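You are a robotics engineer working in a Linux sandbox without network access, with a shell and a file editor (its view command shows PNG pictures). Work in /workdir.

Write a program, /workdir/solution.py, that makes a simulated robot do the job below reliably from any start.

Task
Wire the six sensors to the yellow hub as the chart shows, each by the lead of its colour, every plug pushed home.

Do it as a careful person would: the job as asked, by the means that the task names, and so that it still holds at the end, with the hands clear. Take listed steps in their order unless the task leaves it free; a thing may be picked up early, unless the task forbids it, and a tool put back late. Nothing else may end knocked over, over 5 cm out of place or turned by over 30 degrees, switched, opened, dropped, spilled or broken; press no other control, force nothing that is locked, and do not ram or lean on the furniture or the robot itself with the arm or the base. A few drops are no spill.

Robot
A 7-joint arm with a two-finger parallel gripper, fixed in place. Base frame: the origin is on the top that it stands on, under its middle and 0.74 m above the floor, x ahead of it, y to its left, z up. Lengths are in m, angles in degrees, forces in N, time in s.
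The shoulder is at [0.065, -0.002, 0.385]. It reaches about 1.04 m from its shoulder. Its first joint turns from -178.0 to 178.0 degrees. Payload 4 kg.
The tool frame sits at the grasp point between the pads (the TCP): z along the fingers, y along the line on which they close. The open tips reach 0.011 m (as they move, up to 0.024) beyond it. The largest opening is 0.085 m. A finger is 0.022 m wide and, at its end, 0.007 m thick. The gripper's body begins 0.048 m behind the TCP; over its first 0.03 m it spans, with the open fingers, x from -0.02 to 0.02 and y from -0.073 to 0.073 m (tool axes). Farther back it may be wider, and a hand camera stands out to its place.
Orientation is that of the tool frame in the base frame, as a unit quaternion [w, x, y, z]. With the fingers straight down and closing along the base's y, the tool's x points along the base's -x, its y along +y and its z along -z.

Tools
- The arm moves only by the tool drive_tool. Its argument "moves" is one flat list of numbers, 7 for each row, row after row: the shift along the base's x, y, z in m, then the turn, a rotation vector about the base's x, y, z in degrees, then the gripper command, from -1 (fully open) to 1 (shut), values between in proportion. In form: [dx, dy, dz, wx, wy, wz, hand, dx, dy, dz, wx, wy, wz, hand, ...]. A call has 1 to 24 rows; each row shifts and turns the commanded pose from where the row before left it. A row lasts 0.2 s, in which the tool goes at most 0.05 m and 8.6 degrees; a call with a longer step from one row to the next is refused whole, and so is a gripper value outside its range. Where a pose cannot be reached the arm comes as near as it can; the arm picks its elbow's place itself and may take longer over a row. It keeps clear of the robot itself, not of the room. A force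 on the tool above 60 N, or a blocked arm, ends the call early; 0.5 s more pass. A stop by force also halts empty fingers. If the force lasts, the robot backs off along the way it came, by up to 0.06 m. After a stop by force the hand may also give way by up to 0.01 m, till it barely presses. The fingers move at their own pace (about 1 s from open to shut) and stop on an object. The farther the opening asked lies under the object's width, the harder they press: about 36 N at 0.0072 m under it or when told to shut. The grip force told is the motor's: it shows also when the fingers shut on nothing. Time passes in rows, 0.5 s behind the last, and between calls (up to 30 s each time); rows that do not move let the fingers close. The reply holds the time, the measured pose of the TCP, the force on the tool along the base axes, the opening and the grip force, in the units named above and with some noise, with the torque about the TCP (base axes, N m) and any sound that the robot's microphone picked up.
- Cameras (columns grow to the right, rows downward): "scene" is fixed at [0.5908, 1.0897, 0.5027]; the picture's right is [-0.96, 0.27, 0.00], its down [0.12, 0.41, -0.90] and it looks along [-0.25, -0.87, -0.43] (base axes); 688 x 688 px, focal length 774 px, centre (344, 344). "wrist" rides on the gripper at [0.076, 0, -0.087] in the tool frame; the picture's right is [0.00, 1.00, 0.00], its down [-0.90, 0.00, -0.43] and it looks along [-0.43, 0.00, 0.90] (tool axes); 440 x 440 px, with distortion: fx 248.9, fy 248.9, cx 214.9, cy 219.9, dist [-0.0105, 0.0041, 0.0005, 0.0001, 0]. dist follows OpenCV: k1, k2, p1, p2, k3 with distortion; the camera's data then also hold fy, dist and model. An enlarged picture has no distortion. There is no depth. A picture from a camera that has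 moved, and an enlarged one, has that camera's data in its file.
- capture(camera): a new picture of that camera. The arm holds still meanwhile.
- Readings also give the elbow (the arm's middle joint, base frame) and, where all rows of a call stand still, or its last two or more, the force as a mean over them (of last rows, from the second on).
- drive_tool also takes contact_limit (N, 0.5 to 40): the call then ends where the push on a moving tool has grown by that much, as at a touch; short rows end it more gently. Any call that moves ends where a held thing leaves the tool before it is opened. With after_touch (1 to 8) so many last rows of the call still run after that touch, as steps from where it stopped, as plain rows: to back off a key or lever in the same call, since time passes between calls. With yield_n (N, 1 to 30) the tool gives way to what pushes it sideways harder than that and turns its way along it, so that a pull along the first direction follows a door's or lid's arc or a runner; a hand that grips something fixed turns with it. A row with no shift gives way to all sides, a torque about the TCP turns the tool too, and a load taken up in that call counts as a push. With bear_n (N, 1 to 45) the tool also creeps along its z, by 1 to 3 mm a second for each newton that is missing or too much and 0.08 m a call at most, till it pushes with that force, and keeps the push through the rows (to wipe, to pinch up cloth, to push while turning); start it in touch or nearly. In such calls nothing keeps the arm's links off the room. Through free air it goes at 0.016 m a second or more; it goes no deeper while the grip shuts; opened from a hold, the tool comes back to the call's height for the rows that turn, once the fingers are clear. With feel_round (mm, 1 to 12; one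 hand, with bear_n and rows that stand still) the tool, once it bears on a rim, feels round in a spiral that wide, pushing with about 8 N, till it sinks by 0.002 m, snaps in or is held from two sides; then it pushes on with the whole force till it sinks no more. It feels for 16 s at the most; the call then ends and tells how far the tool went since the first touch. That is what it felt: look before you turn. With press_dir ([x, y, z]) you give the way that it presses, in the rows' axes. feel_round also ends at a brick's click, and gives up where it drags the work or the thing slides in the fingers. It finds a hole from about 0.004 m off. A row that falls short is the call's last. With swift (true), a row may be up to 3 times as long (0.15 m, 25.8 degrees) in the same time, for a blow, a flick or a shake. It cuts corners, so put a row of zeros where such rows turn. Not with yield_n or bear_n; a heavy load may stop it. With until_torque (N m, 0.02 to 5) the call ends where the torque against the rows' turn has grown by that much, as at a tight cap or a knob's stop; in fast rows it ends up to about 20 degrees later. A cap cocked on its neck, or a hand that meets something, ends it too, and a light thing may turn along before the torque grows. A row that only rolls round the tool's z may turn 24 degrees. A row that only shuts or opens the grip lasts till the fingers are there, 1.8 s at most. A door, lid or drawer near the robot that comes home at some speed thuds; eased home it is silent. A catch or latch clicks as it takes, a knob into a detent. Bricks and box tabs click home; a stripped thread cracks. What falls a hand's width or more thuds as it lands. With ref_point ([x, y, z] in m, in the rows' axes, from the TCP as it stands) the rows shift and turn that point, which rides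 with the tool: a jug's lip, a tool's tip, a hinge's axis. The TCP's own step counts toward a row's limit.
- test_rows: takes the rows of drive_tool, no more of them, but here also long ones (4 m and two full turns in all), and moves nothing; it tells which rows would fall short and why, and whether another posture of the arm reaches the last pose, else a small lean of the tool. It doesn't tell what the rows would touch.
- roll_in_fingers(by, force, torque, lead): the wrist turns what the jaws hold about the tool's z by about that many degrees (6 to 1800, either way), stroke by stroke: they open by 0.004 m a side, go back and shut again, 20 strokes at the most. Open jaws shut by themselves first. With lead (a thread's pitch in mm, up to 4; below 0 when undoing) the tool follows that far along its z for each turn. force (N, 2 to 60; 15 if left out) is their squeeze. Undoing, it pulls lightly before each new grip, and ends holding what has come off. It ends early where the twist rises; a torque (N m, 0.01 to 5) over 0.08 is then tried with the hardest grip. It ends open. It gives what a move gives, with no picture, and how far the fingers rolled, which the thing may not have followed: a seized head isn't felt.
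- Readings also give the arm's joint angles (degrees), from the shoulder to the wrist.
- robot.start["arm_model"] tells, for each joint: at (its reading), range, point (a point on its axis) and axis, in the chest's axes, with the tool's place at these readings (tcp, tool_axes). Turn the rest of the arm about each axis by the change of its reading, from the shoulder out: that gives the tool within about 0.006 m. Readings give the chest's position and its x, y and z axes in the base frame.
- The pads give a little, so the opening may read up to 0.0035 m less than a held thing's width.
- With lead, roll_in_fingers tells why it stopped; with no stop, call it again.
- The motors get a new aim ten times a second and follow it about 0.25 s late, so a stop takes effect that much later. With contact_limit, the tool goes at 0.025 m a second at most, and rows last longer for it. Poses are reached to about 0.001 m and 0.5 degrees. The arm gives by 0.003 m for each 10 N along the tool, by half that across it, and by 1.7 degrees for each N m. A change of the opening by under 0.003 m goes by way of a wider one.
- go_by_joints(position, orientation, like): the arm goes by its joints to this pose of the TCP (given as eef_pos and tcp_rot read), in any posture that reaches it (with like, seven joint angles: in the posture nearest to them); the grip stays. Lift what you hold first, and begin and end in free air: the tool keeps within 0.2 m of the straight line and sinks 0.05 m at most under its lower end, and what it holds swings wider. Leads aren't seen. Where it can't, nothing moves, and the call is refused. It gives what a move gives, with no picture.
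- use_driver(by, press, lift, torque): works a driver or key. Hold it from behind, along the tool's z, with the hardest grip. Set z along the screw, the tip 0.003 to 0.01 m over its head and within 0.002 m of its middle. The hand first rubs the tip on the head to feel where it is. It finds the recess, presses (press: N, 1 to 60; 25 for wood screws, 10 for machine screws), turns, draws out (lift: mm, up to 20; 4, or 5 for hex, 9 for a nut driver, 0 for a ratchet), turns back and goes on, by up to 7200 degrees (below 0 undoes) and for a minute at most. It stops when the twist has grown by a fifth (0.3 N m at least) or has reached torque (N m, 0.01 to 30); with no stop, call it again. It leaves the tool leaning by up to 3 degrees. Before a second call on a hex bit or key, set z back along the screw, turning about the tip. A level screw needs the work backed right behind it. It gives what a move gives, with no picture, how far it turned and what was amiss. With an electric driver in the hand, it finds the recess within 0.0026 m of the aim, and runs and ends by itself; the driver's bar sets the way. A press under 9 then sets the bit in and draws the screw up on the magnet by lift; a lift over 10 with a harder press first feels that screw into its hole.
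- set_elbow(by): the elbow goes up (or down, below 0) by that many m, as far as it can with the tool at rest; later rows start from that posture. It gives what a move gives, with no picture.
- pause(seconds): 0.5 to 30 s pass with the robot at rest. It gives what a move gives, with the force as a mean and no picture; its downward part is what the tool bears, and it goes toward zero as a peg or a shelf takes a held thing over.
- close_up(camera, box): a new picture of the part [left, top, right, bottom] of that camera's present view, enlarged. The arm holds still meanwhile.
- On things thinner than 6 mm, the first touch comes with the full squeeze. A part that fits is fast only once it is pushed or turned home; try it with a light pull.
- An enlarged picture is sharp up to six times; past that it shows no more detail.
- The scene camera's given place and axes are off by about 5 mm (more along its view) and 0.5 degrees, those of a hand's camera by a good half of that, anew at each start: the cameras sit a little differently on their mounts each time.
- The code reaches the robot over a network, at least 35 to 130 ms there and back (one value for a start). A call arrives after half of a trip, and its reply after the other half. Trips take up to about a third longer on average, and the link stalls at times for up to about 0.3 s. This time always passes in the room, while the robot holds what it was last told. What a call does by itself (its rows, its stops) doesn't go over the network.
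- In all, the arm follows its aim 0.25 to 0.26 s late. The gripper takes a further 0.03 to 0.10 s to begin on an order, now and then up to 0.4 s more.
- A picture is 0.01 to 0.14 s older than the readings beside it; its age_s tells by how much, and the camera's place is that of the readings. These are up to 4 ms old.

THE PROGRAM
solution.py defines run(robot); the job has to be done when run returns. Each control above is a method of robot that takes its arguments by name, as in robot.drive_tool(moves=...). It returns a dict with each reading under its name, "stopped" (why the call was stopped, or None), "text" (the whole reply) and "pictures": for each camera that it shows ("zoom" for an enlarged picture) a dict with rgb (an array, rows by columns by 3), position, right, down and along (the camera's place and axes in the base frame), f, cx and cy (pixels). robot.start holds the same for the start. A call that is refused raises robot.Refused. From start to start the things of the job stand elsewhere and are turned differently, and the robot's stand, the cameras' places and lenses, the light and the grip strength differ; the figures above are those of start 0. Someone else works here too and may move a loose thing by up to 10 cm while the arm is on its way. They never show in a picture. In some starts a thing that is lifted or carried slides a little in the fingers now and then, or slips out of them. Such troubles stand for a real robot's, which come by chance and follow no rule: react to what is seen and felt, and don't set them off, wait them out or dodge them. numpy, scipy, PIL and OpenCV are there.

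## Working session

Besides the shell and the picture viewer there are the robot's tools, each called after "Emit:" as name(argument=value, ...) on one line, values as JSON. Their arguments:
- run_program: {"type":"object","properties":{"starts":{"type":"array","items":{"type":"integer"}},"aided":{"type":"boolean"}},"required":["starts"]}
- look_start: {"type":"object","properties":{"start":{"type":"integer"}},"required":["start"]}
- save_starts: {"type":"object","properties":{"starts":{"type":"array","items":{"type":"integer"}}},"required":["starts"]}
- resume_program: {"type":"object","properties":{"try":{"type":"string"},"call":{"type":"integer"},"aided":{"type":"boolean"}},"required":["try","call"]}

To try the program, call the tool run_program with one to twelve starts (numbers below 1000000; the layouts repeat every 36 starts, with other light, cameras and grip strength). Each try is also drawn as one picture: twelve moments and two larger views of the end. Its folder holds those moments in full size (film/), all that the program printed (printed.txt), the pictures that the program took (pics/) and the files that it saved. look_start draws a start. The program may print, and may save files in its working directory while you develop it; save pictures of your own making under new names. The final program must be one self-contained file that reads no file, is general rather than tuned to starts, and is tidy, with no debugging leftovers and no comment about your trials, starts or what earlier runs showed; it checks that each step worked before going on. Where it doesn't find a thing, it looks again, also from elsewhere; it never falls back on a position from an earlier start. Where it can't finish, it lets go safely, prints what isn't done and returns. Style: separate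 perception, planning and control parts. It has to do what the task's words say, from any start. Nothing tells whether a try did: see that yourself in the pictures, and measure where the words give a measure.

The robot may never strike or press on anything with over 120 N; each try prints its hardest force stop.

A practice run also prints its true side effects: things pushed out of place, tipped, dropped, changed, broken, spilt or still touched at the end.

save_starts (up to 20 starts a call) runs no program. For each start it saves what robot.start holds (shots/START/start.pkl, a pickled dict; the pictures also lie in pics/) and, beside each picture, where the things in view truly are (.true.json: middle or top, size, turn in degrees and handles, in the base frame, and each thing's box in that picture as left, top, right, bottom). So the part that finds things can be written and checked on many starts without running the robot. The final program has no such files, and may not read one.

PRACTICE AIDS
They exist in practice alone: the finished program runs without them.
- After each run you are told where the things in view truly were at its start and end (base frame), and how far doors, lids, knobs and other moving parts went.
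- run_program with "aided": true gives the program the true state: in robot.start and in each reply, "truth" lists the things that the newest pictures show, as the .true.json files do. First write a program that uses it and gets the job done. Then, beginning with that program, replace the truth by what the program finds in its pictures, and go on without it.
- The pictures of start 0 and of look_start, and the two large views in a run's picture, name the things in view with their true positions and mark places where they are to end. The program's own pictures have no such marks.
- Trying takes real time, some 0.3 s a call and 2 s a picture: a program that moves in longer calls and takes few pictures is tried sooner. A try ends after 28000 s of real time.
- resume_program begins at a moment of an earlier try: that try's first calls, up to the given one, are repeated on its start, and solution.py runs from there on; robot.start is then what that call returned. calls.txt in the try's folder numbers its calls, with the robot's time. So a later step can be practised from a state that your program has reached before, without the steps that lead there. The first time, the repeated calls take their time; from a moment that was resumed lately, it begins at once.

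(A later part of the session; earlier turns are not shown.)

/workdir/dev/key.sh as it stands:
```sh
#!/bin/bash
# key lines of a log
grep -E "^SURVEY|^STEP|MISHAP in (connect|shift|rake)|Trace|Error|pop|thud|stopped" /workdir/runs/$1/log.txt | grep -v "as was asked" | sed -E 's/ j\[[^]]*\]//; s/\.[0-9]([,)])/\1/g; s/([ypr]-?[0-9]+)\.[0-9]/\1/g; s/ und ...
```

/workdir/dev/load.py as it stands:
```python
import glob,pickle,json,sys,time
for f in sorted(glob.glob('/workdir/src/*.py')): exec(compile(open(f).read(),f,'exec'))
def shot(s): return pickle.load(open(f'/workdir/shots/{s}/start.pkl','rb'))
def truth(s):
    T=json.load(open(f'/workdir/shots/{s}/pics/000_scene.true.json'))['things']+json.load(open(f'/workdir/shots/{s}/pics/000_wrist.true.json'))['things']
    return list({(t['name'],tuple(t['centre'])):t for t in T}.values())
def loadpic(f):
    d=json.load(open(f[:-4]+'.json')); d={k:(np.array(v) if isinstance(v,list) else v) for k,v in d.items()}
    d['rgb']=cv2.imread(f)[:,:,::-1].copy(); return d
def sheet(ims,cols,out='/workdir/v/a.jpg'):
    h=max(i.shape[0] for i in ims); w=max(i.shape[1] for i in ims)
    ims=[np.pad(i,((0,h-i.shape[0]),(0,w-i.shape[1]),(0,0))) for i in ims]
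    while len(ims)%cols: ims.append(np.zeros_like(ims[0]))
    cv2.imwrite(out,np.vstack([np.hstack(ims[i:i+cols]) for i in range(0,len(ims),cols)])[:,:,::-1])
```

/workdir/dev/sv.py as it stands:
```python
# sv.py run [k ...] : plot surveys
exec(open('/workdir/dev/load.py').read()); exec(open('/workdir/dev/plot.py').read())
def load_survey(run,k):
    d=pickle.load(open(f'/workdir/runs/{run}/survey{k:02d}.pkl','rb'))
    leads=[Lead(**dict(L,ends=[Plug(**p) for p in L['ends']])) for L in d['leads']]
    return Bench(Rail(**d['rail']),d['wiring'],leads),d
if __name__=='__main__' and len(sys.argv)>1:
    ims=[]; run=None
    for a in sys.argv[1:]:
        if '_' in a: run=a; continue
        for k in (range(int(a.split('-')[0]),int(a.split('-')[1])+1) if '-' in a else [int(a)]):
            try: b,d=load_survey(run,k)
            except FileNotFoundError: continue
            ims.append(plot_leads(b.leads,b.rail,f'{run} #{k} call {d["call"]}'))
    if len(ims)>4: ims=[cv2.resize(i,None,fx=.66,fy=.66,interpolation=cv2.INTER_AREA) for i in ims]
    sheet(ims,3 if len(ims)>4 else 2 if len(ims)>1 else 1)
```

```bash
cd /workdir; cat > /tmp/p.py <<'EOF'
import re,glob
for f in sorted(glob.glob('/workdir/runs/012*/log.txt')):
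    L=open(f).read().split('\n'); out=[]
    for i,l in enumerate(L):
        if l.startswith('  HOME'):
            s=l.split()[1]; j=i-1; rows=[]
            while 'HOLD' not in L[j]: rows.append(L[j]); j-=1
            rows=rows[::-1]
            g=lambda r:(float(re.search(r'\(([-\d.]+),([-\d.]+)',r).group(2)),float(re.search(r'F\[ *[-\d.]+ +([-\d.]+)',r).group(1)))
            k=[n for n,r in enumerate(rows) if 'snap' in r]
            if not k: out.append(f'{s}:nosnap'); continue
            v,F=g(rows[k[0]]); v2,F2=g(rows[-2]); v3,F3=g(rows[-1])
            out.append(f'{s}:{F:.0f}N{v2-v:+.1f}/{F2:.0f}')
    print(f.split('/')[3][9:],' '.join(out))
EOF
python3 /tmp/p.py; awk '/^SURVEY 21 /,/^SURVEY 24 /' runs/012_start3/log.txt | grep -v close_up | grep -vE "INSPECT|alt" | sed -E 's/ j\[[^]]*\]//' | awk '/REFIND/,/WITHDRAW/' | cut -c1-150
```

```text
10 E:20N+0.6/0 6:16N+0.2/-1 D:19N+0.4/-2 2:12N+0.2/-0 5:17N+0.2/2 C:11N+0.3/3 A:10N+0.2/2 F:19N+0.8/-2 4:18N+0.3/2 3:17N+0.4/3 B:11N+0.3/1 1:12N+0.2/2
11 E:15N+0.4/1 6:18N+0.4/1 4:17N+0.2/3 F:19N+0.3/3 C:22N+0.6/1 5:21N+0.6/0 A:11N+0.3/-1 3:15N+0.2/2 2:14N+0.2/-0 D:19N+0.3/1 1:15N+0.3/-1 B:13N+0.6/1
13 E:16N+0.4/4 6:17N+0.3/3 5:16N+0.3/1 C:12N+0.3/-0 2:13N+0.2/3 D:19N+0.3/1 F:20N+0.3/5 4:15N+0.4/-1 B:11N+0.3/0 3:14N+0.2/-1 A:14N+0.5/1
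14 E:21N+0.5/1 F:32N+0.3/5 4:20N+0.3/2 6:22N+0.4/1 A:11N+0.2/0
15 E:19N+0.6/-0 6:23N+0.4/2 C:14N+0.3/-1 5:20N+0.3/0 F:26N+0.5/1 4:18N+0.3/0 A:12N+0.2/2 3:17N+0.2/2 D:20N+0.4/-2 2:16N+0.3/1 B:12N+0.3/1 1:14N+0.2/2
16 E:17N+0.5/1 6:16N+0.5/2 4:16N+0.4/0 F:16N+0.3/-2 5:15N+0.5/2 C:14N+0.3/3 A:10N+0.3/-1 3:16N+0.2/3 2:14N+0.6/-1 D:16N+0.3/1 B:11N+0.3/2
2 4:18N+0.4/2 F:30N+0.3/4 C:10N+0.2/2 5:18N+0.4/-1 E:26N+0.3/0 6:20N+0.4/-0 2:16N+0.2/2 D:20N+0.3/1 A:11N+0.4/1 3:15N+0.3/0 1:14N+0.3/0 B:11N+0.4/2
3 A:14N+0.3/1 3:16N+0.3/3 5:18N+0.3/2 C:13N+0.3/-0 E:21N+0.4/2 6:16N+0.3/-4 F:22N+0.4/5 4:21N+0.6/2 B:15N+0.6/2 1:14N+0.3/-0 2:16N+0.3/0 D:22N+0.3/5
5 E:16N+0.4/1 6:20N+0.3/3 5:17N+0.1/-0 C:17N+0.5/2 D:18N+0.3/4 2:16N+0.3/4 B:12N+0.6/1 1:15N+0.3/1 3:14N+0.2/2 A:13N+0.2/2 4:18N+0.5/3 F:17N+0.2/-0
6 E:22N+0.4/3 6:23N+0.4/3 F:33N+0.3/2 4:20N+0.7/-1 C:14N+0.2/1 5:23N+0.5/2 3:16N+0.2/2 A:10N+0.2/1 D:21N+0.2/2 2:15N+0.2/2 1:16N+0.3/2 B:13N+0.2/2
8 E:16N+0.9/-2 6:20N+0.4/1 C:14N+0.6/2 5:20N+0.8/1 F:15N+0.2/1 4:19N+0.2/3 3:16N+0.3/2 A:12N+0.4/2 2:18N+0.1/2 D:21N+0.3/2 1:14N+0.3/-0 B:12N+0.2/1
9 E:20N+0.7/1 6:17N+0.2/0 3:14N+0.4/0 A:10N+0.4/-1 5:17N+0.2/3 C:12N+0.2/1 D:21N+0.4/0 2:15N+0.3/3 F:23N+0.5/2 4:16N+0.4/-0 B:10N+0.3/2 1:15N+0.2/3
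  REFIND (271.9,25.1,44.8)->(272.5,24.2,44.5) dir -84->-83 tilt 2.0->-7.6 fit 0.28
  TAKE (267.3,24.3,60.3) y97.0 p8.0 r-18.0 o27
  #802 t1259 drive n1 {'contact_limit': 12.0} (260.8,23.6,84.5) y96.9 p8.2 r-18.2 F[-0.2  0.6  0.3] w27.3  
  #803 t1260 drive n1 {'contact_limit': 6} (259.8,27.2,83.4) y97.4 p8.1 r-18.1 F[-0.2  0.4 -1.7] w27.3  
  #804 t1261 drive n5 {'contact_limit': 6.0} (266.9,26.4,62.4) y97.0 p7.8 r-17.8 F[ 0.6 -0.4 -0.1] w27.3  
  #805 t1262 drive n1 {'contact_limit': 6} (267.7,24.6,60.8) y97.0 p7.8 r-17.8 F[ 0.6 -0.2 -0.6] w27.3  
  #806 t1263 drive n1 {'contact_limit': 6} (267.0,24.2,60.5) y97.1 p7.9 r-17.9 F[-0.6  0.6 -0.6] w27.3  
  #807 t1264 drive n1  (266.5,24.4,60.7) y97.0 p8.2 r-17.9 F[-0.4 -0.3  0.2] w16.6  
  AGAIN A
  #808 t1266 drive n7  (265.9,23.6,61.1) y97.1 p7.5 r-18.4 F[ 1.8 11.9 -0.1] w16.6  
  #809 t1268 drive n5  (265.7,23.3,61.3) y97.3 p6.9 r-18.5 F[ 1.9 17.3  0. ] w16.6  
  #810 t1269 drive n5  (265.6,23.1,61.5) y97.3 p6.6 r-18.8 F[ 4.2 22.2 -0.7] w16.6  
  #811 t1271 drive n5  (265.4,23.0,61.8) y97.6 p6.0 r-18.9 F[ 6.2 28.3 -0.6] w16.6  
  #812 t1272 drive n4  (266.4,23.7,61.0) y96.6 p8.3 r-18.2 F[ 1.3  2.4 -0.9] w16.6  
  #813 t1273 drive n1  (265.7,22.2,60.0) y96.7 p8.4 r-18.2 F[0.1 0.7 0.4] w22.9  
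  WITHDRAW
  REFIND (18.0,25.2,43.8)->(17.8,22.9,40.7) dir -87->-91 tilt -2.2->-26.0 fit 0.74
  TAKE (17.8,23.9,56.8) y89.3 p8.0 r0.0 o27
  #836 t1306 drive n2 {'contact_limit': 12.0} (18.3,29.3,81.8) y89.2 p8.2 r-0.1 F[-0.2  0.4 -0.8] w27.3  
  #837 t1307 drive n1 {'contact_limit': 6} (17.6,28.3,81.8) y89.3 p8.1 r-0.2 F[-0.1  0.6  0.6] w27.3  
  #838 t1308 drive n1 {'contact_limit': 6} (18.1,26.5,81.2) y89.8 p7.9 r0.5 F[ 0.4 -0.2 -0.2] w27.3  
  #839 t1310 drive n5 {'contact_limit': 6.0} (18.2,24.5,59.9) y89.3 p8.0 r-0.3 F[0.2 0.6 1.1] w27.3  
  #840 t1310 drive n1 {'contact_limit': 6} (16.6,23.8,56.9) y89.3 p8.0 r-0.3 F[-0.8  0.8  0.6] w27.3  
  #841 t1311 drive n1 {'contact_limit': 6} (18.7,24.2,57.5) y88.9 p8.0 r0.1 F[ 0.3 -0.7  0.6] w27.3  
  #842 t1312 drive n1 {'contact_limit': 6} (17.4,23.9,56.5) y88.9 p8.0 r0.1 F[0.5 1.1 0.2] w27.3  
  #843 t1313 drive n1  (18.8,23.8,56.7) y89.6 p8.0 r-0.0 F[ 1.7 -0.1 -0.1] w15.2  
  AGAIN 3
  #844 t1315 drive n8  (18.4,22.8,57.3) y90.5 p6.8 r-0.5 F[ 1.3 19.   0.4] w15.2  
  #845 t1317 drive n5  (18.4,22.7,57.4) y90.6 p6.5 r-0.3 F[-1.8 26.3 -0.2] w15.2  
  #846 t1318 drive n3  (18.9,23.1,56.8) y90.0 p8.0 r0.1 F[-0.4  2.3  1.3] w15.2  
  #847 t1319 drive n1  (18.8,22.2,56.1) y90.0 p8.0 r0.1 F[-0.1  0.3  0.5] w22.9  
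  WITHDRAW
  REFIND (19.5,25.5,43.1)->(18.9,22.4,40.4) dir -88->-93 tilt -7.9->-26.9 fit 0.75
  TAKE (19.0,23.3,56.5) y86.7 p8.0 r0.0 o27
  #870 t1351 drive n2 {'contact_limit': 12.0} (19.3,27.7,80.2) y86.8 p8.0 r0.1 F[0.2 0.5 0.1] w27.1  
  #871 t1352 drive n1 {'contact_limit': 6} (19.2,26.0,81.2) y86.8 p8.0 r0.0 F[ 0.8 -0.4 -0.3] w27.1  
  #872 t1353 drive n5 {'contact_limit': 6.0} (19.1,24.6,60.4) y86.8 p8.0 r0.1 F[ 0.9 -0.3  0.5] w27.1  
  #873 t1354 drive n1 {'contact_limit': 6} (19.1,23.1,58.4) y86.8 p8.0 r0.0 F[ 0.6  0.  -0.3] w27.1  
  #874 t1355 drive n1 {'contact_limit': 6} (18.5,24.0,56.0) y86.8 p8.0 r0.0 F[-0.9 -0.4 -0.3] w27.1  
  #875 t1355 drive n1 {'contact_limit': 6} (19.1,22.9,56.0) y86.8 p8.0 r0.0 F[-0.7 -0.  -0.4] w27.1  
  #876 t1357 drive n1  (20.3,22.7,56.0) y86.7 p8.0 r-0.2 F[ 0.9 -0.4  0.2] w15.6  
  AGAIN 3
  #877 t1359 drive n8  (19.7,22.4,57.0) y87.3 p6.6 r-0.6 F[ 2.5 19.4  0.2] w15.1  
  #878 t1360 drive n5  (19.6,22.2,57.3) y87.7 p6.1 r-0.8 F[ 1.7 28.1 -0.1] w15.1  
  #879 t1362 drive n3  (20.4,22.8,56.1) y86.5 p7.9 r-0.4 F[ 0.1 -0.5  1.7] w15.1  
  #880 t1362 drive n1  (19.4,22.9,55.7) y86.5 p7.9 r-0.4 F[-0.1 -0.2 -0.3] w22.9  
  WITHDRAW
```

```bash
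cd /workdir; dev/key.sh 012_start3; ls runs/012_start3/film; python3 dev/sv.py 012_start3 9-17
```

```text
S1 c38 u12 connect yellow plug(230,64,7) grip (230,64,24) y-177 p0 r0 rad7.5 o27 -> A (273,24,62) y90 p0 r-4 cost 13.0
S2 c80 u11 shift yellow plug(-39,59,8) grip (24,88,24) y22 p0 r0 rad2.5 o12 ->  (146,133,24) y82 p0 r0 cost 2.1
S3 c112 u11 connect yellow plug(129,64,7) grip (129,64,24) y79 p0 r0 rad7.5 o27 -> 3 (19,24,62) y90 p0 r0 cost -3.0
S4 c152 u10 connect purple plug(-113,113,7) grip (-113,108,27) y-1 p0 r13 rad7.5 o27 -> 5 (-57,24,65) y90 p0 r0 cost 10.8
S5 c187 u9 shift purple plug(262,116,9) grip (4,125,32) y-169 p0 r0 rad2.5 o17 ->  (-15,90,29) y-169 p0 r0 cost 6.1
S6 c219 u9 shift purple plug(263,118,8) grip (173,109,24) y-174 p0 r0 rad2.5 o12 ->  (79,74,26) y-174 p0 r0 cost 4.4
  MISHAP in shift something is under the fingers
S7 c245 u9 shift purple plug(264,118,8) grip (178,109,24) y-175 p0 r0 rad2.5 o12 ->  (84,74,26) y-175 p0 r0 cost 8.4
S8 c277 u9 shift purple plug(257,73,8) grip (215,77,24) y175 p0 r0 rad2.5 o17 ->  (149,100,24) y145 p0 r0 cost 4.5
S9 c307 u9 connect purple plug(196,75,7) grip (196,75,24) y134 p0 r0 rad7.5 o27 -> C (165,24,62) y90 p0 r0 cost -2.0
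S10 c350 u8 shift blue plug(-332,72,9) grip (-294,71,24) y-0 p0 r0 rad2.5 o17 ->  (-277,170,24) y-0 p0 r0 cost 8.9
S11 c382 u8 connect blue plug(-315,172,7) grip (-315,172,24) y-2 p0 r0 rad7.5 o27 -> E (-220,24,62) y90 p0 r0 cost 8.9
S12 c424 u7 connect blue plug(75,72,7) grip (75,72,24) y152 p0 r0 rad7.5 o27 -> 6 (-95,24,62) y90 p0 r0 cost -1.0
  MISHAP in connect the lead is caught
S13 c455 u7 connect blue plug(70,71,9) grip (70,71,26) y154 p0 r0 rad7.5 o27 -> 6 (-95,24,62) y90 p1 r0 cost 1.8
S14 c496 u6 connect red plug(-202,137,7) grip (-202,137,24) y4 p0 r0 rad7.5 o27 -> F (-272,24,61) y90 p0 r8 cost 6.2
S15 c537 u5 shift red plug(36,156,7) grip (-193,140,28) y-158 p0 r0 rad2.5 o17 ->  (-323,140,28) y-158 p0 r0 cost 0.6
S16 c569 u5 connect red plug(-128,177,10) grip (-130,173,27) y157 p0 r-13 rad7.5 o27 -> 4 (-18,24,62) y90 p0 r0 cost -2.7
S17 c605 u4 connect green plug(213,222,7) grip (212,222,25) y-173 p8 r0 rad7.5 o27 -> B (220,25,63) y90 p8 r0 cost 6.0
S18 c644 u3 connect green plug(-84,186,7) grip (-84,186,24) y-0 p0 r0 rad7.5 o27 -> 1 (95,24,62) y90 p0 r0 cost -3.0
S19 c682 u2 connect orange plug(60,229,7) grip (60,229,24) y177 p0 r0 rad7.5 o27 -> 2 (57,24,62) y90 p0 r0 cost 6.6
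S20 c725 u1 connect orange plug(-233,231,7) grip (-233,231,24) y-12 p0 r0 rad7.5 o27 -> D (-165,24,62) y90 p0 r0 cost -3.0
S21 c764 u0 connect yellow plug(271,25,44) grip (266,25,60) y96 p8 r-18 rad7.5 o27 -> A (269,24,61) y90 p6 r-18 cost -5.0
S22 c831 u1 connect yellow plug(18,25,43) grip (18,25,60) y93 p0 r0 rad7.5 o27 -> 3 (19,25,62) y90 p2 r0 cost -5.0
S23 c865 u1 connect yellow plug(19,25,43) grip (19,25,60) y92 p0 r0 rad7.5 o27 -> 3 (19,26,61) y90 p7 r0 cost -2.2
S24 c899 u1 connect yellow plug(19,25,43) grip (19,25,60) y90 p0 r0 rad7.5 o27 -> 3 (19,25,61) y90 p4 r0 cost 0.6
S25 c932 u1 connect yellow plug(19,24,43) grip (19,24,60) y90 p0 r0 rad7.5 o27 -> 3 (19,25,62) y90 p2 r0 cost 3.4
S26 c966 u0 
00_0s.png
01_38s.png
02_91s.png
03_143s.png
04_222s.png
05_336s.png
06_528s.png
07_741s.png
08_967s.png
09_1131s.png
10_1328s.png
11_1500s.png
```

View /workdir/v/a.jpg

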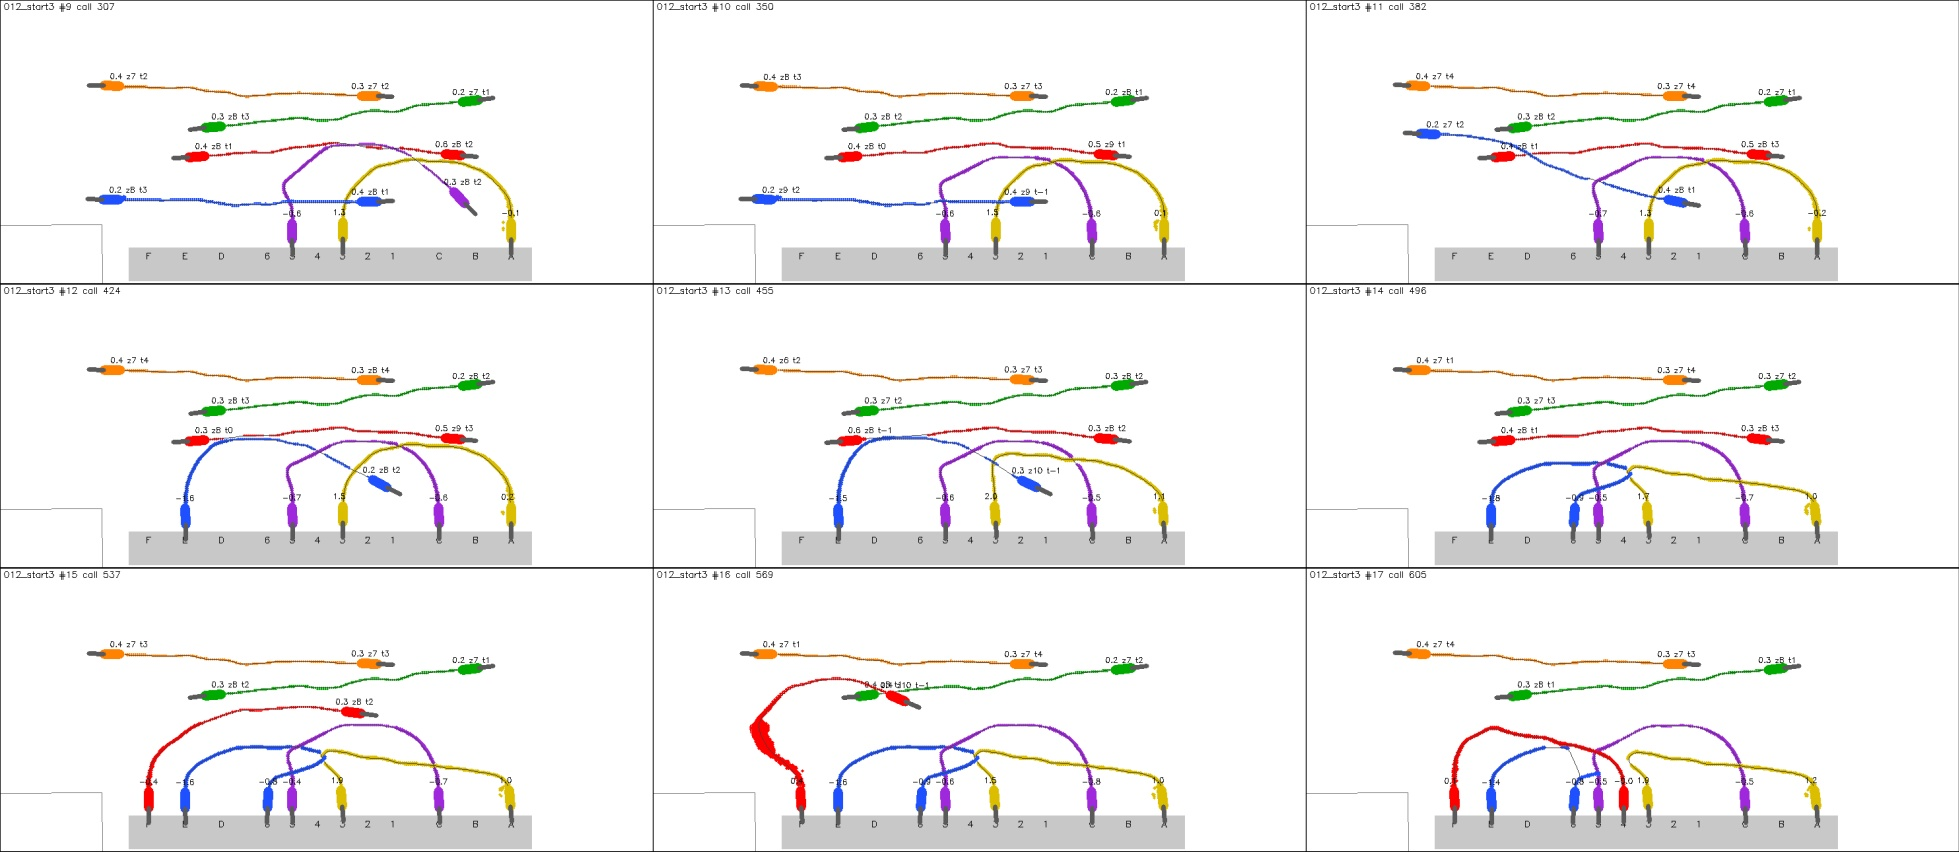

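```bash
cd /workdir; show(){ awk "/^SURVEY $2 /,/^SURVEY $(($2+1)) /" runs/$1/log.txt | grep -v close_up | grep -vE "INSPECT|alt " | sed -E 's/ j\[[^]]*\]//; s/contact_limit/cl/' | awk "/$3/,/$4/" | cut -c1-190; echo; }; show 012_start15 13 STEP WITHDRAW; for s in 9 10; do awk '/^SURVEY/{k=$2} /HOLD/{n[k]++} END{for(i in n) if(n[i]>1) print FILENAME,i,n[i]}' runs/012_start$s/log.txt; done;  show 012_start13 10 OFFSET "n1[0-9]  "; show 012_start6 8 "OFFSET|TAKE" "n1[0-9]  "
```

```text
STEP connect orange plug(57.9,279.1,10.7) grip (51.5,280.7,29.5) y54.6 p-15.0 r-18.0 rad7.5 o27 -> 2 (56.0,28.7,64.5) y-90.0 p-20.7 r0.0 cost -0.4
  #472 t776 drive n9  (-5.3,305.5,129.5) y54.7 p-14.9 r-18.1 F[-0.   0.7  0.8] w26.9  
  #474 t778 drive n8  (31.1,278.1,74.0) y54.7 p-14.9 r-18.1 F[-0.   0.2 -0.5] w26.9  
  REFIND (57.9,279.1,10.7)->(58.2,281.6,13.2) dir 55->59 tilt -6.0->3.8 fit 0.23
  TAKE (53.3,283.7,29.3) y58.7 p-8.0 r-18.0 o27
  #476 t780 drive n1 {'cl': 12.0} (44.1,283.5,52.0) y58.3 p-8.0 r-18.2 F[ 0.3 -0.1 -0.2] w26.9  
  #477 t781 drive n1 {'cl': 6} (45.5,284.9,52.9) y59.0 p-8.0 r-18.1 F[0.4 0.3 0.1] w26.9  
  #478 t783 drive n5 {'cl': 6.0} (53.8,283.9,30.7) y58.9 p-8.1 r-17.7 F[-0.1 -0.1  0.3] w26.9  
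  #479 t784 drive n1 {'cl': 6} (53.2,283.2,29.6) y58.3 p-8.0 r-18.2 F[ 0.7 -0.3  0. ] w26.9  
  #480 t785 drive n1  (54.1,283.5,32.8) y58.8 p-8.2 r-18.4 F[ 0.1 -0.5  3. ] w12.2  
  CARRY
  #481 t795 drive n24 {'cl': 6.0} (53.6,110.1,120.0) y-49.5 p-5.6 r-4.6 F[-0.1  0.5  0. ] w0.1  stopped in row 22: the held thing left the tool; the commanded pose is now the measured one
  MISHAP in carry the fingers do not hold what they should
  MISHAP in connect the fingers do not hold what they should
  WITHDRAW

runs/012_start9/log.txt 7 4
runs/012_start10/log.txt 18 2
  OFFSET [-0.7  0.8  0. ]
  TAKE (-242.3,153.6,42.3) y-139.3 p0.0 r0.0 o17
  #368 t592 drive n1 {'cl': 12.0} (-241.7,154.8,67.2) y-139.5 p-0.3 r-0.1 F[ 0.8 -0.1  0.4] w17.3  
  #369 t593 drive n1 {'cl': 6} (-242.0,153.6,66.3) y-139.5 p-0.3 r-0.1 F[-0.5 -0.3 -0.9] w17.3  
  #370 t595 drive n5 {'cl': 6.0} (-242.4,153.4,44.3) y-138.9 p0.2 r0.1 F[-0.5  0.6 -0.5] w17.3  
  #371 t595 drive n1 {'cl': 6} (-243.7,153.0,43.3) y-139.5 p0.2 r0.1 F[ 0.4 -0.5  0.5] w17.3  
  #372 t596 drive n1 {'cl': 6} (-241.9,153.9,41.6) y-139.2 p-0.1 r-0.1 F[-0.4 -0.5  0.3] w17.3  
  #373 t597 drive n1 {'cl': 6} (-241.3,153.0,41.8) y-139.2 p0.0 r-0.1 F[-0.1 -0.7 -0.1] w17.3  
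  #374 t598 drive n1  (-241.6,153.6,41.8) y-139.2 p0.0 r-0.1 F[ 0.6 -0.2 -0.2] w3.0  
  #375 t604 drive n11 {'cl': 4.199999999999999} (-335.7,119.7,49.9) y-139.2 p0.0 r0.0 F[-0.7  0.6 -0.5] w3.0  
  #376 t605 drive n5 {'cl': 3.0} (-336.0,119.4,30.0) y-139.2 p0.0 r0.0 F[-0.3  0.5 -0.9] w3.0  
  #377 t606 drive n1  (-336.2,119.8,29.9) y-139.2 p0.0 r0.0 F[0.3 0.  0. ] w16.9  
  WITHDRAW
  #378 t608 drive n1 {'cl': 6.0} (-336.5,120.4,70.4) y-139.2 p0.0 r0.0 F[0.  0.5 0.2] w16.9  
  #379 t612 drive n5 {'cl': 5} (-334.2,117.1,143.1) y-139.2 p0.1 r0.1 F[ 1.7 -1.7 -2.4] w17.2  stopped in row 3: the force on the tool changed by as much as was asked; the commanded pose now
  SHAKE
  #380 t614 drive n1 {'cl': 6.0} (-334.7,148.5,113.6) y-139.1 p-0.0 r0.1 F[ 1.7 -2.1 -0.3] w17.2  
  #381 t616 drive n1  (-335.2,149.3,113.3) y-139.5 p0.1 r0.1 F[ 0.4 -0.6 -0.1] w85.3  
  #382 t623 drive n4 {'cl': 5} (-337.2,151.1,258.7) y-139.5 p0.1 r0.1 F[-0.6  0.8  0.5] w85.3  
  #383 t627 drive n18  (-142.3,44.5,353.5) y90.2 p-18.6 r-4.1 F[-0.6  0.8 -0.6] w85.3  

  OFFSET [-0.2 -1.   0. ]
  TAKE (68.9,62.7,31.4) y-12.2 p0.0 r0.0 o17
  #303 t478 drive n1 {'cl': 12.0} (68.4,61.2,57.7) y-12.5 p-0.1 r-0.2 F[-0.  -0.6 -0.1] w17.8  
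  #304 t478 drive n1 {'cl': 6} (68.0,63.0,56.6) y-11.9 p-0.1 r-0.2 F[-1.2  0.4 -0.5] w17.8  
  #305 t480 drive n5 {'cl': 6.0} (69.4,61.0,32.1) y-12.5 p0.4 r0.1 F[-0.1 -0.6  0.1] w17.8  
  #306 t481 drive n1 {'cl': 6} (69.1,62.8,32.1) y-12.0 p-0.1 r0.1 F[-0.2 -0.7  0.3] w17.8  
  #307 t482 drive n1 {'cl': 6} (69.1,62.1,30.9) y-12.1 p-0.1 r0.1 F[-0.3  0.   0.7] w17.8  
  #308 t482 drive n1 {'cl': 6} (69.2,62.2,31.1) y-12.1 p-0.1 r0.1 F[-0.3  1.2 -0.2] w17.8  
  #309 t484 drive n1  (68.7,61.7,31.4) y-12.1 p-0.1 r0.1 F[-0.3  0.1 -0.1] w3.2  
  #310 t491 drive n16 {'cl': 4.199999999999999} (218.6,118.2,49.5) y-12.1 p0.1 r-0.1 F[-1.3 -1.2 -0.2] w3.2  
  #311 t493 drive n5 {'cl': 3.0} (218.5,117.4,30.0) y-12.1 p0.0 r0.0 F[-0.1 -0.3 -0.3] w3.2  
  #312 t494 drive n1  (218.4,117.2,29.8) y-12.1 p0.0 r0.0 F[-0.1  0.   0.1] w17.1  
  WITHDRAW
  #313 t497 drive n1 {'cl': 6.0} (217.1,117.5,70.0) y-12.1 p0.0 r0.0 F[-0.6  0.   0.4] w17.1  
  #314 t502 drive n5 {'cl': 5} (217.5,115.8,184.5) y-12.3 p0.6 r-0.1 F[-1.6 -0.8 -3.4] w17.1  stopped in row 4: the force on the tool changed by as much as was asked; the commanded pose now 
  SHAKE
  #315 t505 drive n2 {'cl': 6.0} (219.2,146.4,146.3) y-12.2 p0.4 r-0.2 F[ 1.3  0.7 -0.5] w17.1  
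  #316 t507 drive n6 {'cl': 6.0} (219.6,146.6,144.8) y27.7 p0.4 r-0.1 F[-2.3 -1.8 -1.6] w17.9  
  #317 t508 drive n1  (220.0,147.3,145.8) y27.8 p0.3 r-0.1 F[-0.4 -0.7 -0.4] w85.2  
  #318 t513 drive n3 {'cl': 5} (216.6,146.8,263.0) y27.8 p0.1 r-0.1 F[1.  0.6 0.4] w85.2  
  #319 t516 drive n11  (-141.0,46.9,351.1) y90.0 p-19.0 r-3.9 F[ 0.2 -0.1  0.5] w85.2  
```

```bash
cd /workdir; show(){ awk "/^SURVEY $2 /,/^SURVEY $(($2+1)) /" runs/$1/log.txt | grep -v close_up | grep -vE "INSPECT|alt |limit': 6}" | sed -E 's/ j\[[^]]*\]//; s/contact_limit/cl/' | awk "/$3/,/$4/" | cut -c1-190; echo; }; show 012_start9 7 REFIND WITHDRAW; show 012_start10 18 REFIND WITHDRAW; for f in runs/012*/log.txt; do grep -B1 CARRY $f | grep -o " w[0-9.]*" | tr -d ' w' ; done | sort -n | awk '{printf "%s ",$1}'
```

```text
  REFIND (189.0,133.1,7.5)->(190.4,132.2,6.5) dir -47->-48 tilt 0.0->-15.1 fit 0.21
  TAKE (190.4,132.2,24.6) y132.1 p0.0 r0.0 o27
  #250 t407 drive n1 {'cl': 12.0} (188.3,134.0,49.5) y132.2 p-0.2 r0.3 F[0.3 0.6 0.4] w27.3  
  #252 t410 drive n5 {'cl': 6.0} (191.4,131.0,25.4) y131.9 p0.1 r0.3 F[ 0.6 -0.3 -0.3] w27.3  
  #256 t413 drive n1  (190.5,132.5,24.2) y131.9 p0.2 r0.1 F[0.5 0.4 1. ] w15.3  
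  CARRY
  #257 t424 drive n16 {'cl': 6.0} (270.0,59.1,62.6) y90.1 p15.4 r-16.0 F[-0.5 -0.1  0. ] w15.3  
  PUSH home (270.3,29.3,61.3) y90.0 p15.4 r-16.0
  HOLD was mid[-0.2  0.  17.7] tip[-33.9   0.   27. ] tilt15.4 fit0.21 | found mid[-0.2  0.  17.7] tip[-33.9   0.   27. ] tilt15.4 fit0.21
  #259 t425 drive n4 {'cl': 12.0} (270.4,43.7,62.4) y90.1 p15.4 r-16.0 F[-0.6  0.9 -0.3] w15.3  
  #265 t431 drive n6  (269.6,36.7,61.9) y90.3 p14.5 r-16.2 F[ 0.6  6.7 -1.2] w15.3  
  #266 t433 drive n7  (269.2,36.6,62.6) y90.5 p13.6 r-16.2 F[ 1.3 18.2 -1.6] w15.3  
  #267 t435 drive n5  (268.8,36.5,63.1) y90.7 p13.2 r-16.3 F[ 0.9 23.2 -2.2] w15.3  
  #268 t436 drive n5  (268.5,36.1,63.8) y91.0 p12.9 r-16.3 F[ 0.5 28.8 -2.9] w15.3  
  #269 t438 drive n8  (270.6,59.7,61.6) y90.0 p15.1 r-15.9 F[ 0.   0.6 -1.1] w15.3  
  HOLD was mid[-0.2  0.  17.7] tip[-33.9   0.   27. ] tilt15.4 fit0.21 | found mid[ 1.7  0.7 15.4] tip[-33.3   0.9  15.2] tilt-0.3 fit255.37
  #271 t441 drive n5 {'cl': 12.0} (269.9,37.2,54.9) y90.3 p-0.6 r-16.1 F[-0.2  0.  -0.2] w15.3  
  #275 t446 drive n6  (269.1,32.9,57.4) y90.6 p-1.0 r-16.0 F[ 0.3  9.9 -1.4] w15.3  
  #276 t448 drive n5  (270.5,53.2,56.8) y90.1 p0.0 r-15.9 F[-0.2 -0.2 -0.3] w15.3  
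  HOLD was mid[ 1.7  0.7 15.4] tip[-33.3   0.9  15.2] tilt-0.3 fit255.37 | found mid[ 1.7  0.7 15.4] tip[-33.2   0.7  14.9] tilt-0.8 fit78.79
  #278 t449 drive n4 {'cl': 12.0} (270.9,36.6,63.0) y90.1 p-0.5 r-15.7 F[0.6 0.7 0.5] w15.3  
  #283 t454 drive n6  (269.2,32.0,61.6) y90.6 p-1.5 r-15.9 F[ 2.7  7.6 -3.5] w15.3  
  #284 t456 drive n5  (269.2,53.1,62.6) y90.4 p-0.5 r-15.8 F[-0.6  0.1 -0.1] w15.3  
  HOLD was mid[ 1.7  0.7 15.4] tip[-33.2   0.7  14.9] tilt-0.8 fit78.79 | found mid[ 1.3  0.9 15.9] tip[-33.7   1.   15.6] tilt-0.4 fit115.74
  #286 t457 drive n4 {'cl': 12.0} (272.8,36.9,59.8) y90.4 p-0.5 r-15.8 F[-1.   0.7 -0.7] w15.3  
  #292 t463 drive n6  (270.3,28.5,60.4) y89.9 p-1.0 r-16.1 F[-3.9  4.5  2. ] w15.3  
  #293 t465 drive n7  (270.0,21.8,60.7) y90.2 p-1.5 r-16.2 F[-3.  10.   1.2] w15.3 snap 
  #294 t466 drive n2  (270.4,22.2,60.3) y89.7 p-0.6 r-16.0 F[-5.1 -0.6  2.4] w15.3  
  #295 t467 drive n1  (270.5,22.2,60.4) y89.7 p-0.8 r-16.0 F[-0.2 -0.2 -0.1] w22.9  
  HOME A 
  WITHDRAW

  REFIND (-52.2,266.2,7.5)->(-53.3,266.2,7.5) dir 157->157 tilt 0.0->-0.6 fit 0.25
  TAKE (-53.3,266.2,24.6) y-22.6 p0.0 r0.0 o27
  #666 t1055 drive n1 {'cl': 12.0} (-54.3,266.0,48.3) y-22.8 p-0.1 r-0.1 F[-0.5  0.   0. ] w27.7  
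  #668 t1057 drive n5 {'cl': 6.0} (-54.3,265.6,26.4) y-22.8 p-0.3 r0.3 F[-0.3  0.1  0.2] w27.7  
  #672 t1061 drive n1  (-53.5,266.2,24.1) y-22.3 p0.3 r-0.1 F[ 0.2 -0.6  0.7] w15.1  
  CARRY
  #673 t1077 drive n24 {'cl': 6.0} (94.2,55.5,62.9) y89.6 p-0.0 r-0.2 F[-0.  -0.1  0.8] w15.1  
  PUSH home (95.0,24.2,61.6) y90.0 p0.3 r0.0
  HOLD was mid[ 0.3  0.  16.6] tip[-34.7  -0.   16.8] tilt0.3 fit0.25 | found mid[ 0.1  0.4 17.9] tip[-34.9   0.5  16.3] tilt-2.7 fit65.07
  #675 t1079 drive n4 {'cl': 12.0} (95.9,39.8,62.8) y89.8 p-2.8 r0.1 F[-0.2 -0.1  0. ] w15.1  
  #677 t1081 drive n6  (92.8,32.2,64.0) y90.3 p-3.7 r-0.2 F[ 1.5 11.3 -0.9] w15.1  
  #678 t1083 drive n5  (93.3,52.4,63.1) y89.9 p-2.9 r0.0 F[ 0.8  1.  -0.2] w15.1  
  HOLD was mid[ 0.1  0.4 17.9] tip[-34.9   0.5  16.3] tilt-2.7 fit65.07 | found mid[ 0.2  0.2 18. ] tip[-34.7   0.2  16.3] tilt-2.7 fit68.93
  #680 t1085 drive n4 {'cl': 12.0} (93.4,36.2,60.3) y89.9 p-2.9 r0.0 F[-0.7 -0.3 -0.9] w15.1  
  #682 t1087 drive n6  (94.7,27.5,61.8) y90.1 p-3.1 r-0.0 F[ 2.1  5.8 -2. ] w15.1  
  #683 t1089 drive n7  (94.3,21.4,62.1) y90.3 p-3.6 r-0.1 F[ 1.7 12.4  0.4] w15.1 snap 
  #684 t1090 drive n2  (94.5,21.6,61.8) y90.1 p-2.9 r-0.2 F[1.6 2.3 1.4] w15.1  
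  #685 t1091 drive n1  (93.2,20.1,59.5) y90.1 p-2.6 r0.2 F[0.5 0.3 0.6] w23.2  
  HOME 1 
  WITHDRAW

12.2 14.8 14.8 14.9 14.9 14.9 14.9 14.9 15.0 15.0 15.0 15.0 15.0 15.0 15.0 15.0 15.0 15.0 15.0 15.1 15.1 15.1 15.1 15.1 15.1 15.1 15.1 15.1 15.1 15.1 15.1 15.1 15.1 15.1 15.1 15.1 15.1 15.1 15.1 15.1 15.2 15.2 15.2 15.2 15.2 15.2 15.2 15.2 15.2 15.2 15.2 15.2 15.2 15.2 15.2 15.2 15.2 15.3 15.3 15.3 15.3 15.3 15.3 15.3 15.3 15.3 15.3 15.3 15.3 15.3 15.3 15.3 15.3 15.3 15.3 15.3 15.3 15.3 15.3 15.3 15.3 15.3 15.3 15.4 15.4 15.4 15.4 15.4 15.4 15.4 15.4 15.4 15.4 15.5 15.5 15.5 15.5 15.5 15.5 15.5 15.6 15.6 15.6 15.7 15.7 15.8 15.8 15.8 15.8 15.8 15.9 15.9 15.9 16.1 16.1 16.1 16.2 16.2 16.3 16.3 16.3 16.3 16.3 16.4 16.4 16.4 16.4 16.4 16.4 16.4 16.5 16.5 16.5 16.5 16.5 16.5 16.6 
```

```bash
cd /workdir; for p in 8:E 11:5 5:4 6:C 3:A; do s=${p%:*}; k=${p#*:}; echo "$p" $(grep ^SURVEY runs/012_start$s/log.txt | grep -oE " $k:[-0-9.]+" | cut -d: -f2); done; cat src/b_view.py | sed -n 1,75p; sed -n 1,60p dev/plot.py
```

```text
8:E -1.8 -1.7 -0.6 -0.1 0.2 -0.0 0.0 -0.1 -0.1 0.1 -0.0 0.1 0.0 0.0 -0.1 0.1 -0.0 0.1 0.0 0.0 0.0 -1.6
11:5 -0.6 -0.6 -0.6 -0.7 -0.6 -0.4 -0.4 -0.4 -0.6
5:4 -0.0 -0.2 -0.2
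6:C -0.8 -0.8 0.5 0.4 0.6 0.8 0.3 0.4 0.5 0.8 0.6
3:A 0.1 -0.1 0.0 0.2 0.1 0.1 0.1 -0.1 0.1 -0.2 0.2 1.1 1.0 1.0 1.0 1.2 1.2 1.3 1.4 0.9 0.7 0.7 0.8 0.9 0.7
# ---------------------------------------------------------------------------
# Perception: pictures and colours
# ---------------------------------------------------------------------------
class View:
    """A picture with its camera.  `error` corrects the mount: a shift and a turn in camera axes."""

    def __init__(self, picture, error=np.zeros(6)):
        self.picture = picture
        self.rgb = np.asarray(picture["rgb"])
        self.f, self.cx, self.cy = picture["f"], picture["cx"], picture["cy"]
        self.dist = np.asarray(picture.get("dist", np.zeros(5)), float)
        told = np.column_stack([picture["right"], picture["down"], picture["along"]])
        told = Rotation.from_matrix(told).as_matrix()
        self.position = np.asarray(picture["position"], float) + told @ error[:3]
        self.axes = told @ turn(error[3:])
        self.tool_axes = told @ CAMERA_AXES.T
        self.tool_position = picture["position"] - self.tool_axes @ CAMERA_AT

    def project(self, points):
        local = (np.asarray(points, float) - self.position) @ self.axes
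        depth = np.maximum(local[..., 2], 1e-3)
        x, y = np.clip(local[..., 0] / depth, -3, 3), np.clip(local[..., 1] / depth, -3, 3)
        k1, k2, p1, p2, k3 = self.dist
        r2 = x * x + y * y
        gain = 1 + r2 * (k1 + r2 * (k2 + r2 * k3))
        x, y = (x * gain + 2 * p1 * x * y + p2 * (r2 + 2 * x * x),
                y * gain + p1 * (r2 + 2 * y * y) + 2 * p2 * x * y)
        return np.stack([self.cx + self.f * x, self.cy + self.f * y], -1)

    def on_level(self, pixel, z):
        """Where the pixel's ray meets the level z, or None."""
        ray = self.axes @ [(pixel[0] - self.cx) / self.f, (pixel[1] - self.cy) / self.f, 1.0]
        if ray[2] > -0.02:
            return None
        return self.position + ray * (z - self.position[2]) / ray[2]

    def shows(self, points, margin=2):
        pixels = self.project(points)
        return np.all((pixels >= margin) & (pixels <= len(self.rgb) - 1 - margin), axis=-1)

    def sample(self, image, points):
        """The image's values at these points of the room (0 outside the picture)."""
        pixels = self.project(points).astype(np.float32)
        grid = pixels if pixels.ndim == 3 else pixels.reshape(-1, 1, 2)
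        values = cv2.remap(image, grid, None, cv2.INTER_LINEAR, borderValue=0)
        return values.reshape(pixels.shape[:-1] + image.shape[2:])

    def box_round(self, points, least=74):
        """A square part of the picture that holds the points, for an enlarged picture."""
        pixels, size = self.project(points).reshape(-1, 2), len(self.rgb)
        low, high = pixels.min(0), pixels.max(0)
        side = int(np.clip(np.max(high - low), least, size))
        left, top = np.clip(np.round((low + high - side) / 2), 0, size - side).astype(int)
        return [int(left), int(top), int(left + side), int(top + side)]


def hue_mask(rgb, hues, saturation, value=0.2):
    hsv = cv2.cvtColor(rgb.astype(np.float32) / 255, cv2.COLOR_RGB2HSV)
    return ((hsv[..., 0] >= hues[0]) & (hsv[..., 0] <= hues[1])
            & (hsv[..., 1] >= saturation) & (hsv[..., 2] >= value))


def box_corners(box):
    return np.array([[u, v, z] for u in box[0] for v in box[1] for z in box[2]])


def fill_outline(mask, pixels):
    """Fills the convex outline of the pixels in the mask."""
    outline = cv2.convexHull(np.clip(np.round(pixels * 8), -1e5, 1e5).astype(np.int32))
    return cv2.fillConvexPoly(mask, outline, 1, shift=3)


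# ---------------------------------------------------------------------------
# Perception: the rail and its sockets
# ---------------------------------------------------------------------------
RGB={'yellow':(220,190,0),'green':(0,170,0),'purple':(160,40,220),'orange':(255,130,0),'blue':(30,80,255),'red':(255,0,0)}
def plot_leads(leads,rail,text=''):
    im=np.full((430,990,3),255,np.uint8)
    px=lambda P:[(int(x[0]*1000+500),int(375-x[1]*1000)) for x in rail.to_rail(np.array(P).reshape(-1,3))]
    cv2.rectangle(im,(195,375),(805,425),(200,200,200),-1)
    for k,u in SOCKET_U.items(): cv2.putText(im,k,(int(u*1000+495),392),0,0.45,(0,0,0))
    cv2.polylines(im,[np.array(px(box_corners(STAND_BOX)[[0,2,6,4]]))],True,(120,120,120))
    for L in leads:
        for q,P in zip(px(L.cable),L.cable): cv2.circle(im,q,1 if P[2]<0.012 else 2,RGB[L.colour],-1)
        if len(L.path)>1: cv2.polylines(im,[np.array(px(L.path))],False,(60,60,60))
        for p,s in zip(L.ends,L.sockets):
            a,b,c=px([p.tip,p.back(0.023),p.back(0.048)])
            cv2.line(im,b,c,RGB[L.colour],13 if p.seen else 5); cv2.line(im,a,b,(90,90,90),6)
            cv2.putText(im,f'{p.misfit*1000:.1f} z{p.middle[2]*1000:.0f} t{np.degrees(p.way[2]):.0f}' if not s else f'{(rail.to_rail(p.tip)[1]+HOME_DEPTH)*1000:.1f}',(c[0]-15,c[1]-11),0,0.38,(0,0,0))
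    cv2.putText(im,text,(5,14),0,0.45,(0,0,0)); cv2.rectangle(im,(0,0),(989,429),(0,0,0))
    return im
def say(x,rail):
    g=x.grip; mm=lambda p:tuple(int(round(a*1000)) for a in rail.to_rail(p))
    return f"{x.kind} {x.plug.colour} plug{mm(x.plug.middle)[:2]} spot{mm(g.spot)} y{wrapped(g.pose.yaw-rail.yaw):.0f} p{g.pose.pitch:.0f} r{g.pose.roll:.0f} z{g.pose.position[2]*1000:.1f} o{g.opening*1000:.0f} -> {x.socket or mm(x.goal.position)[:2]} y{wrapped(x.goal.yaw-rail.yaw):.0f} r{x.goal.roll:.0f} cost {x.cost:.1f}"
```

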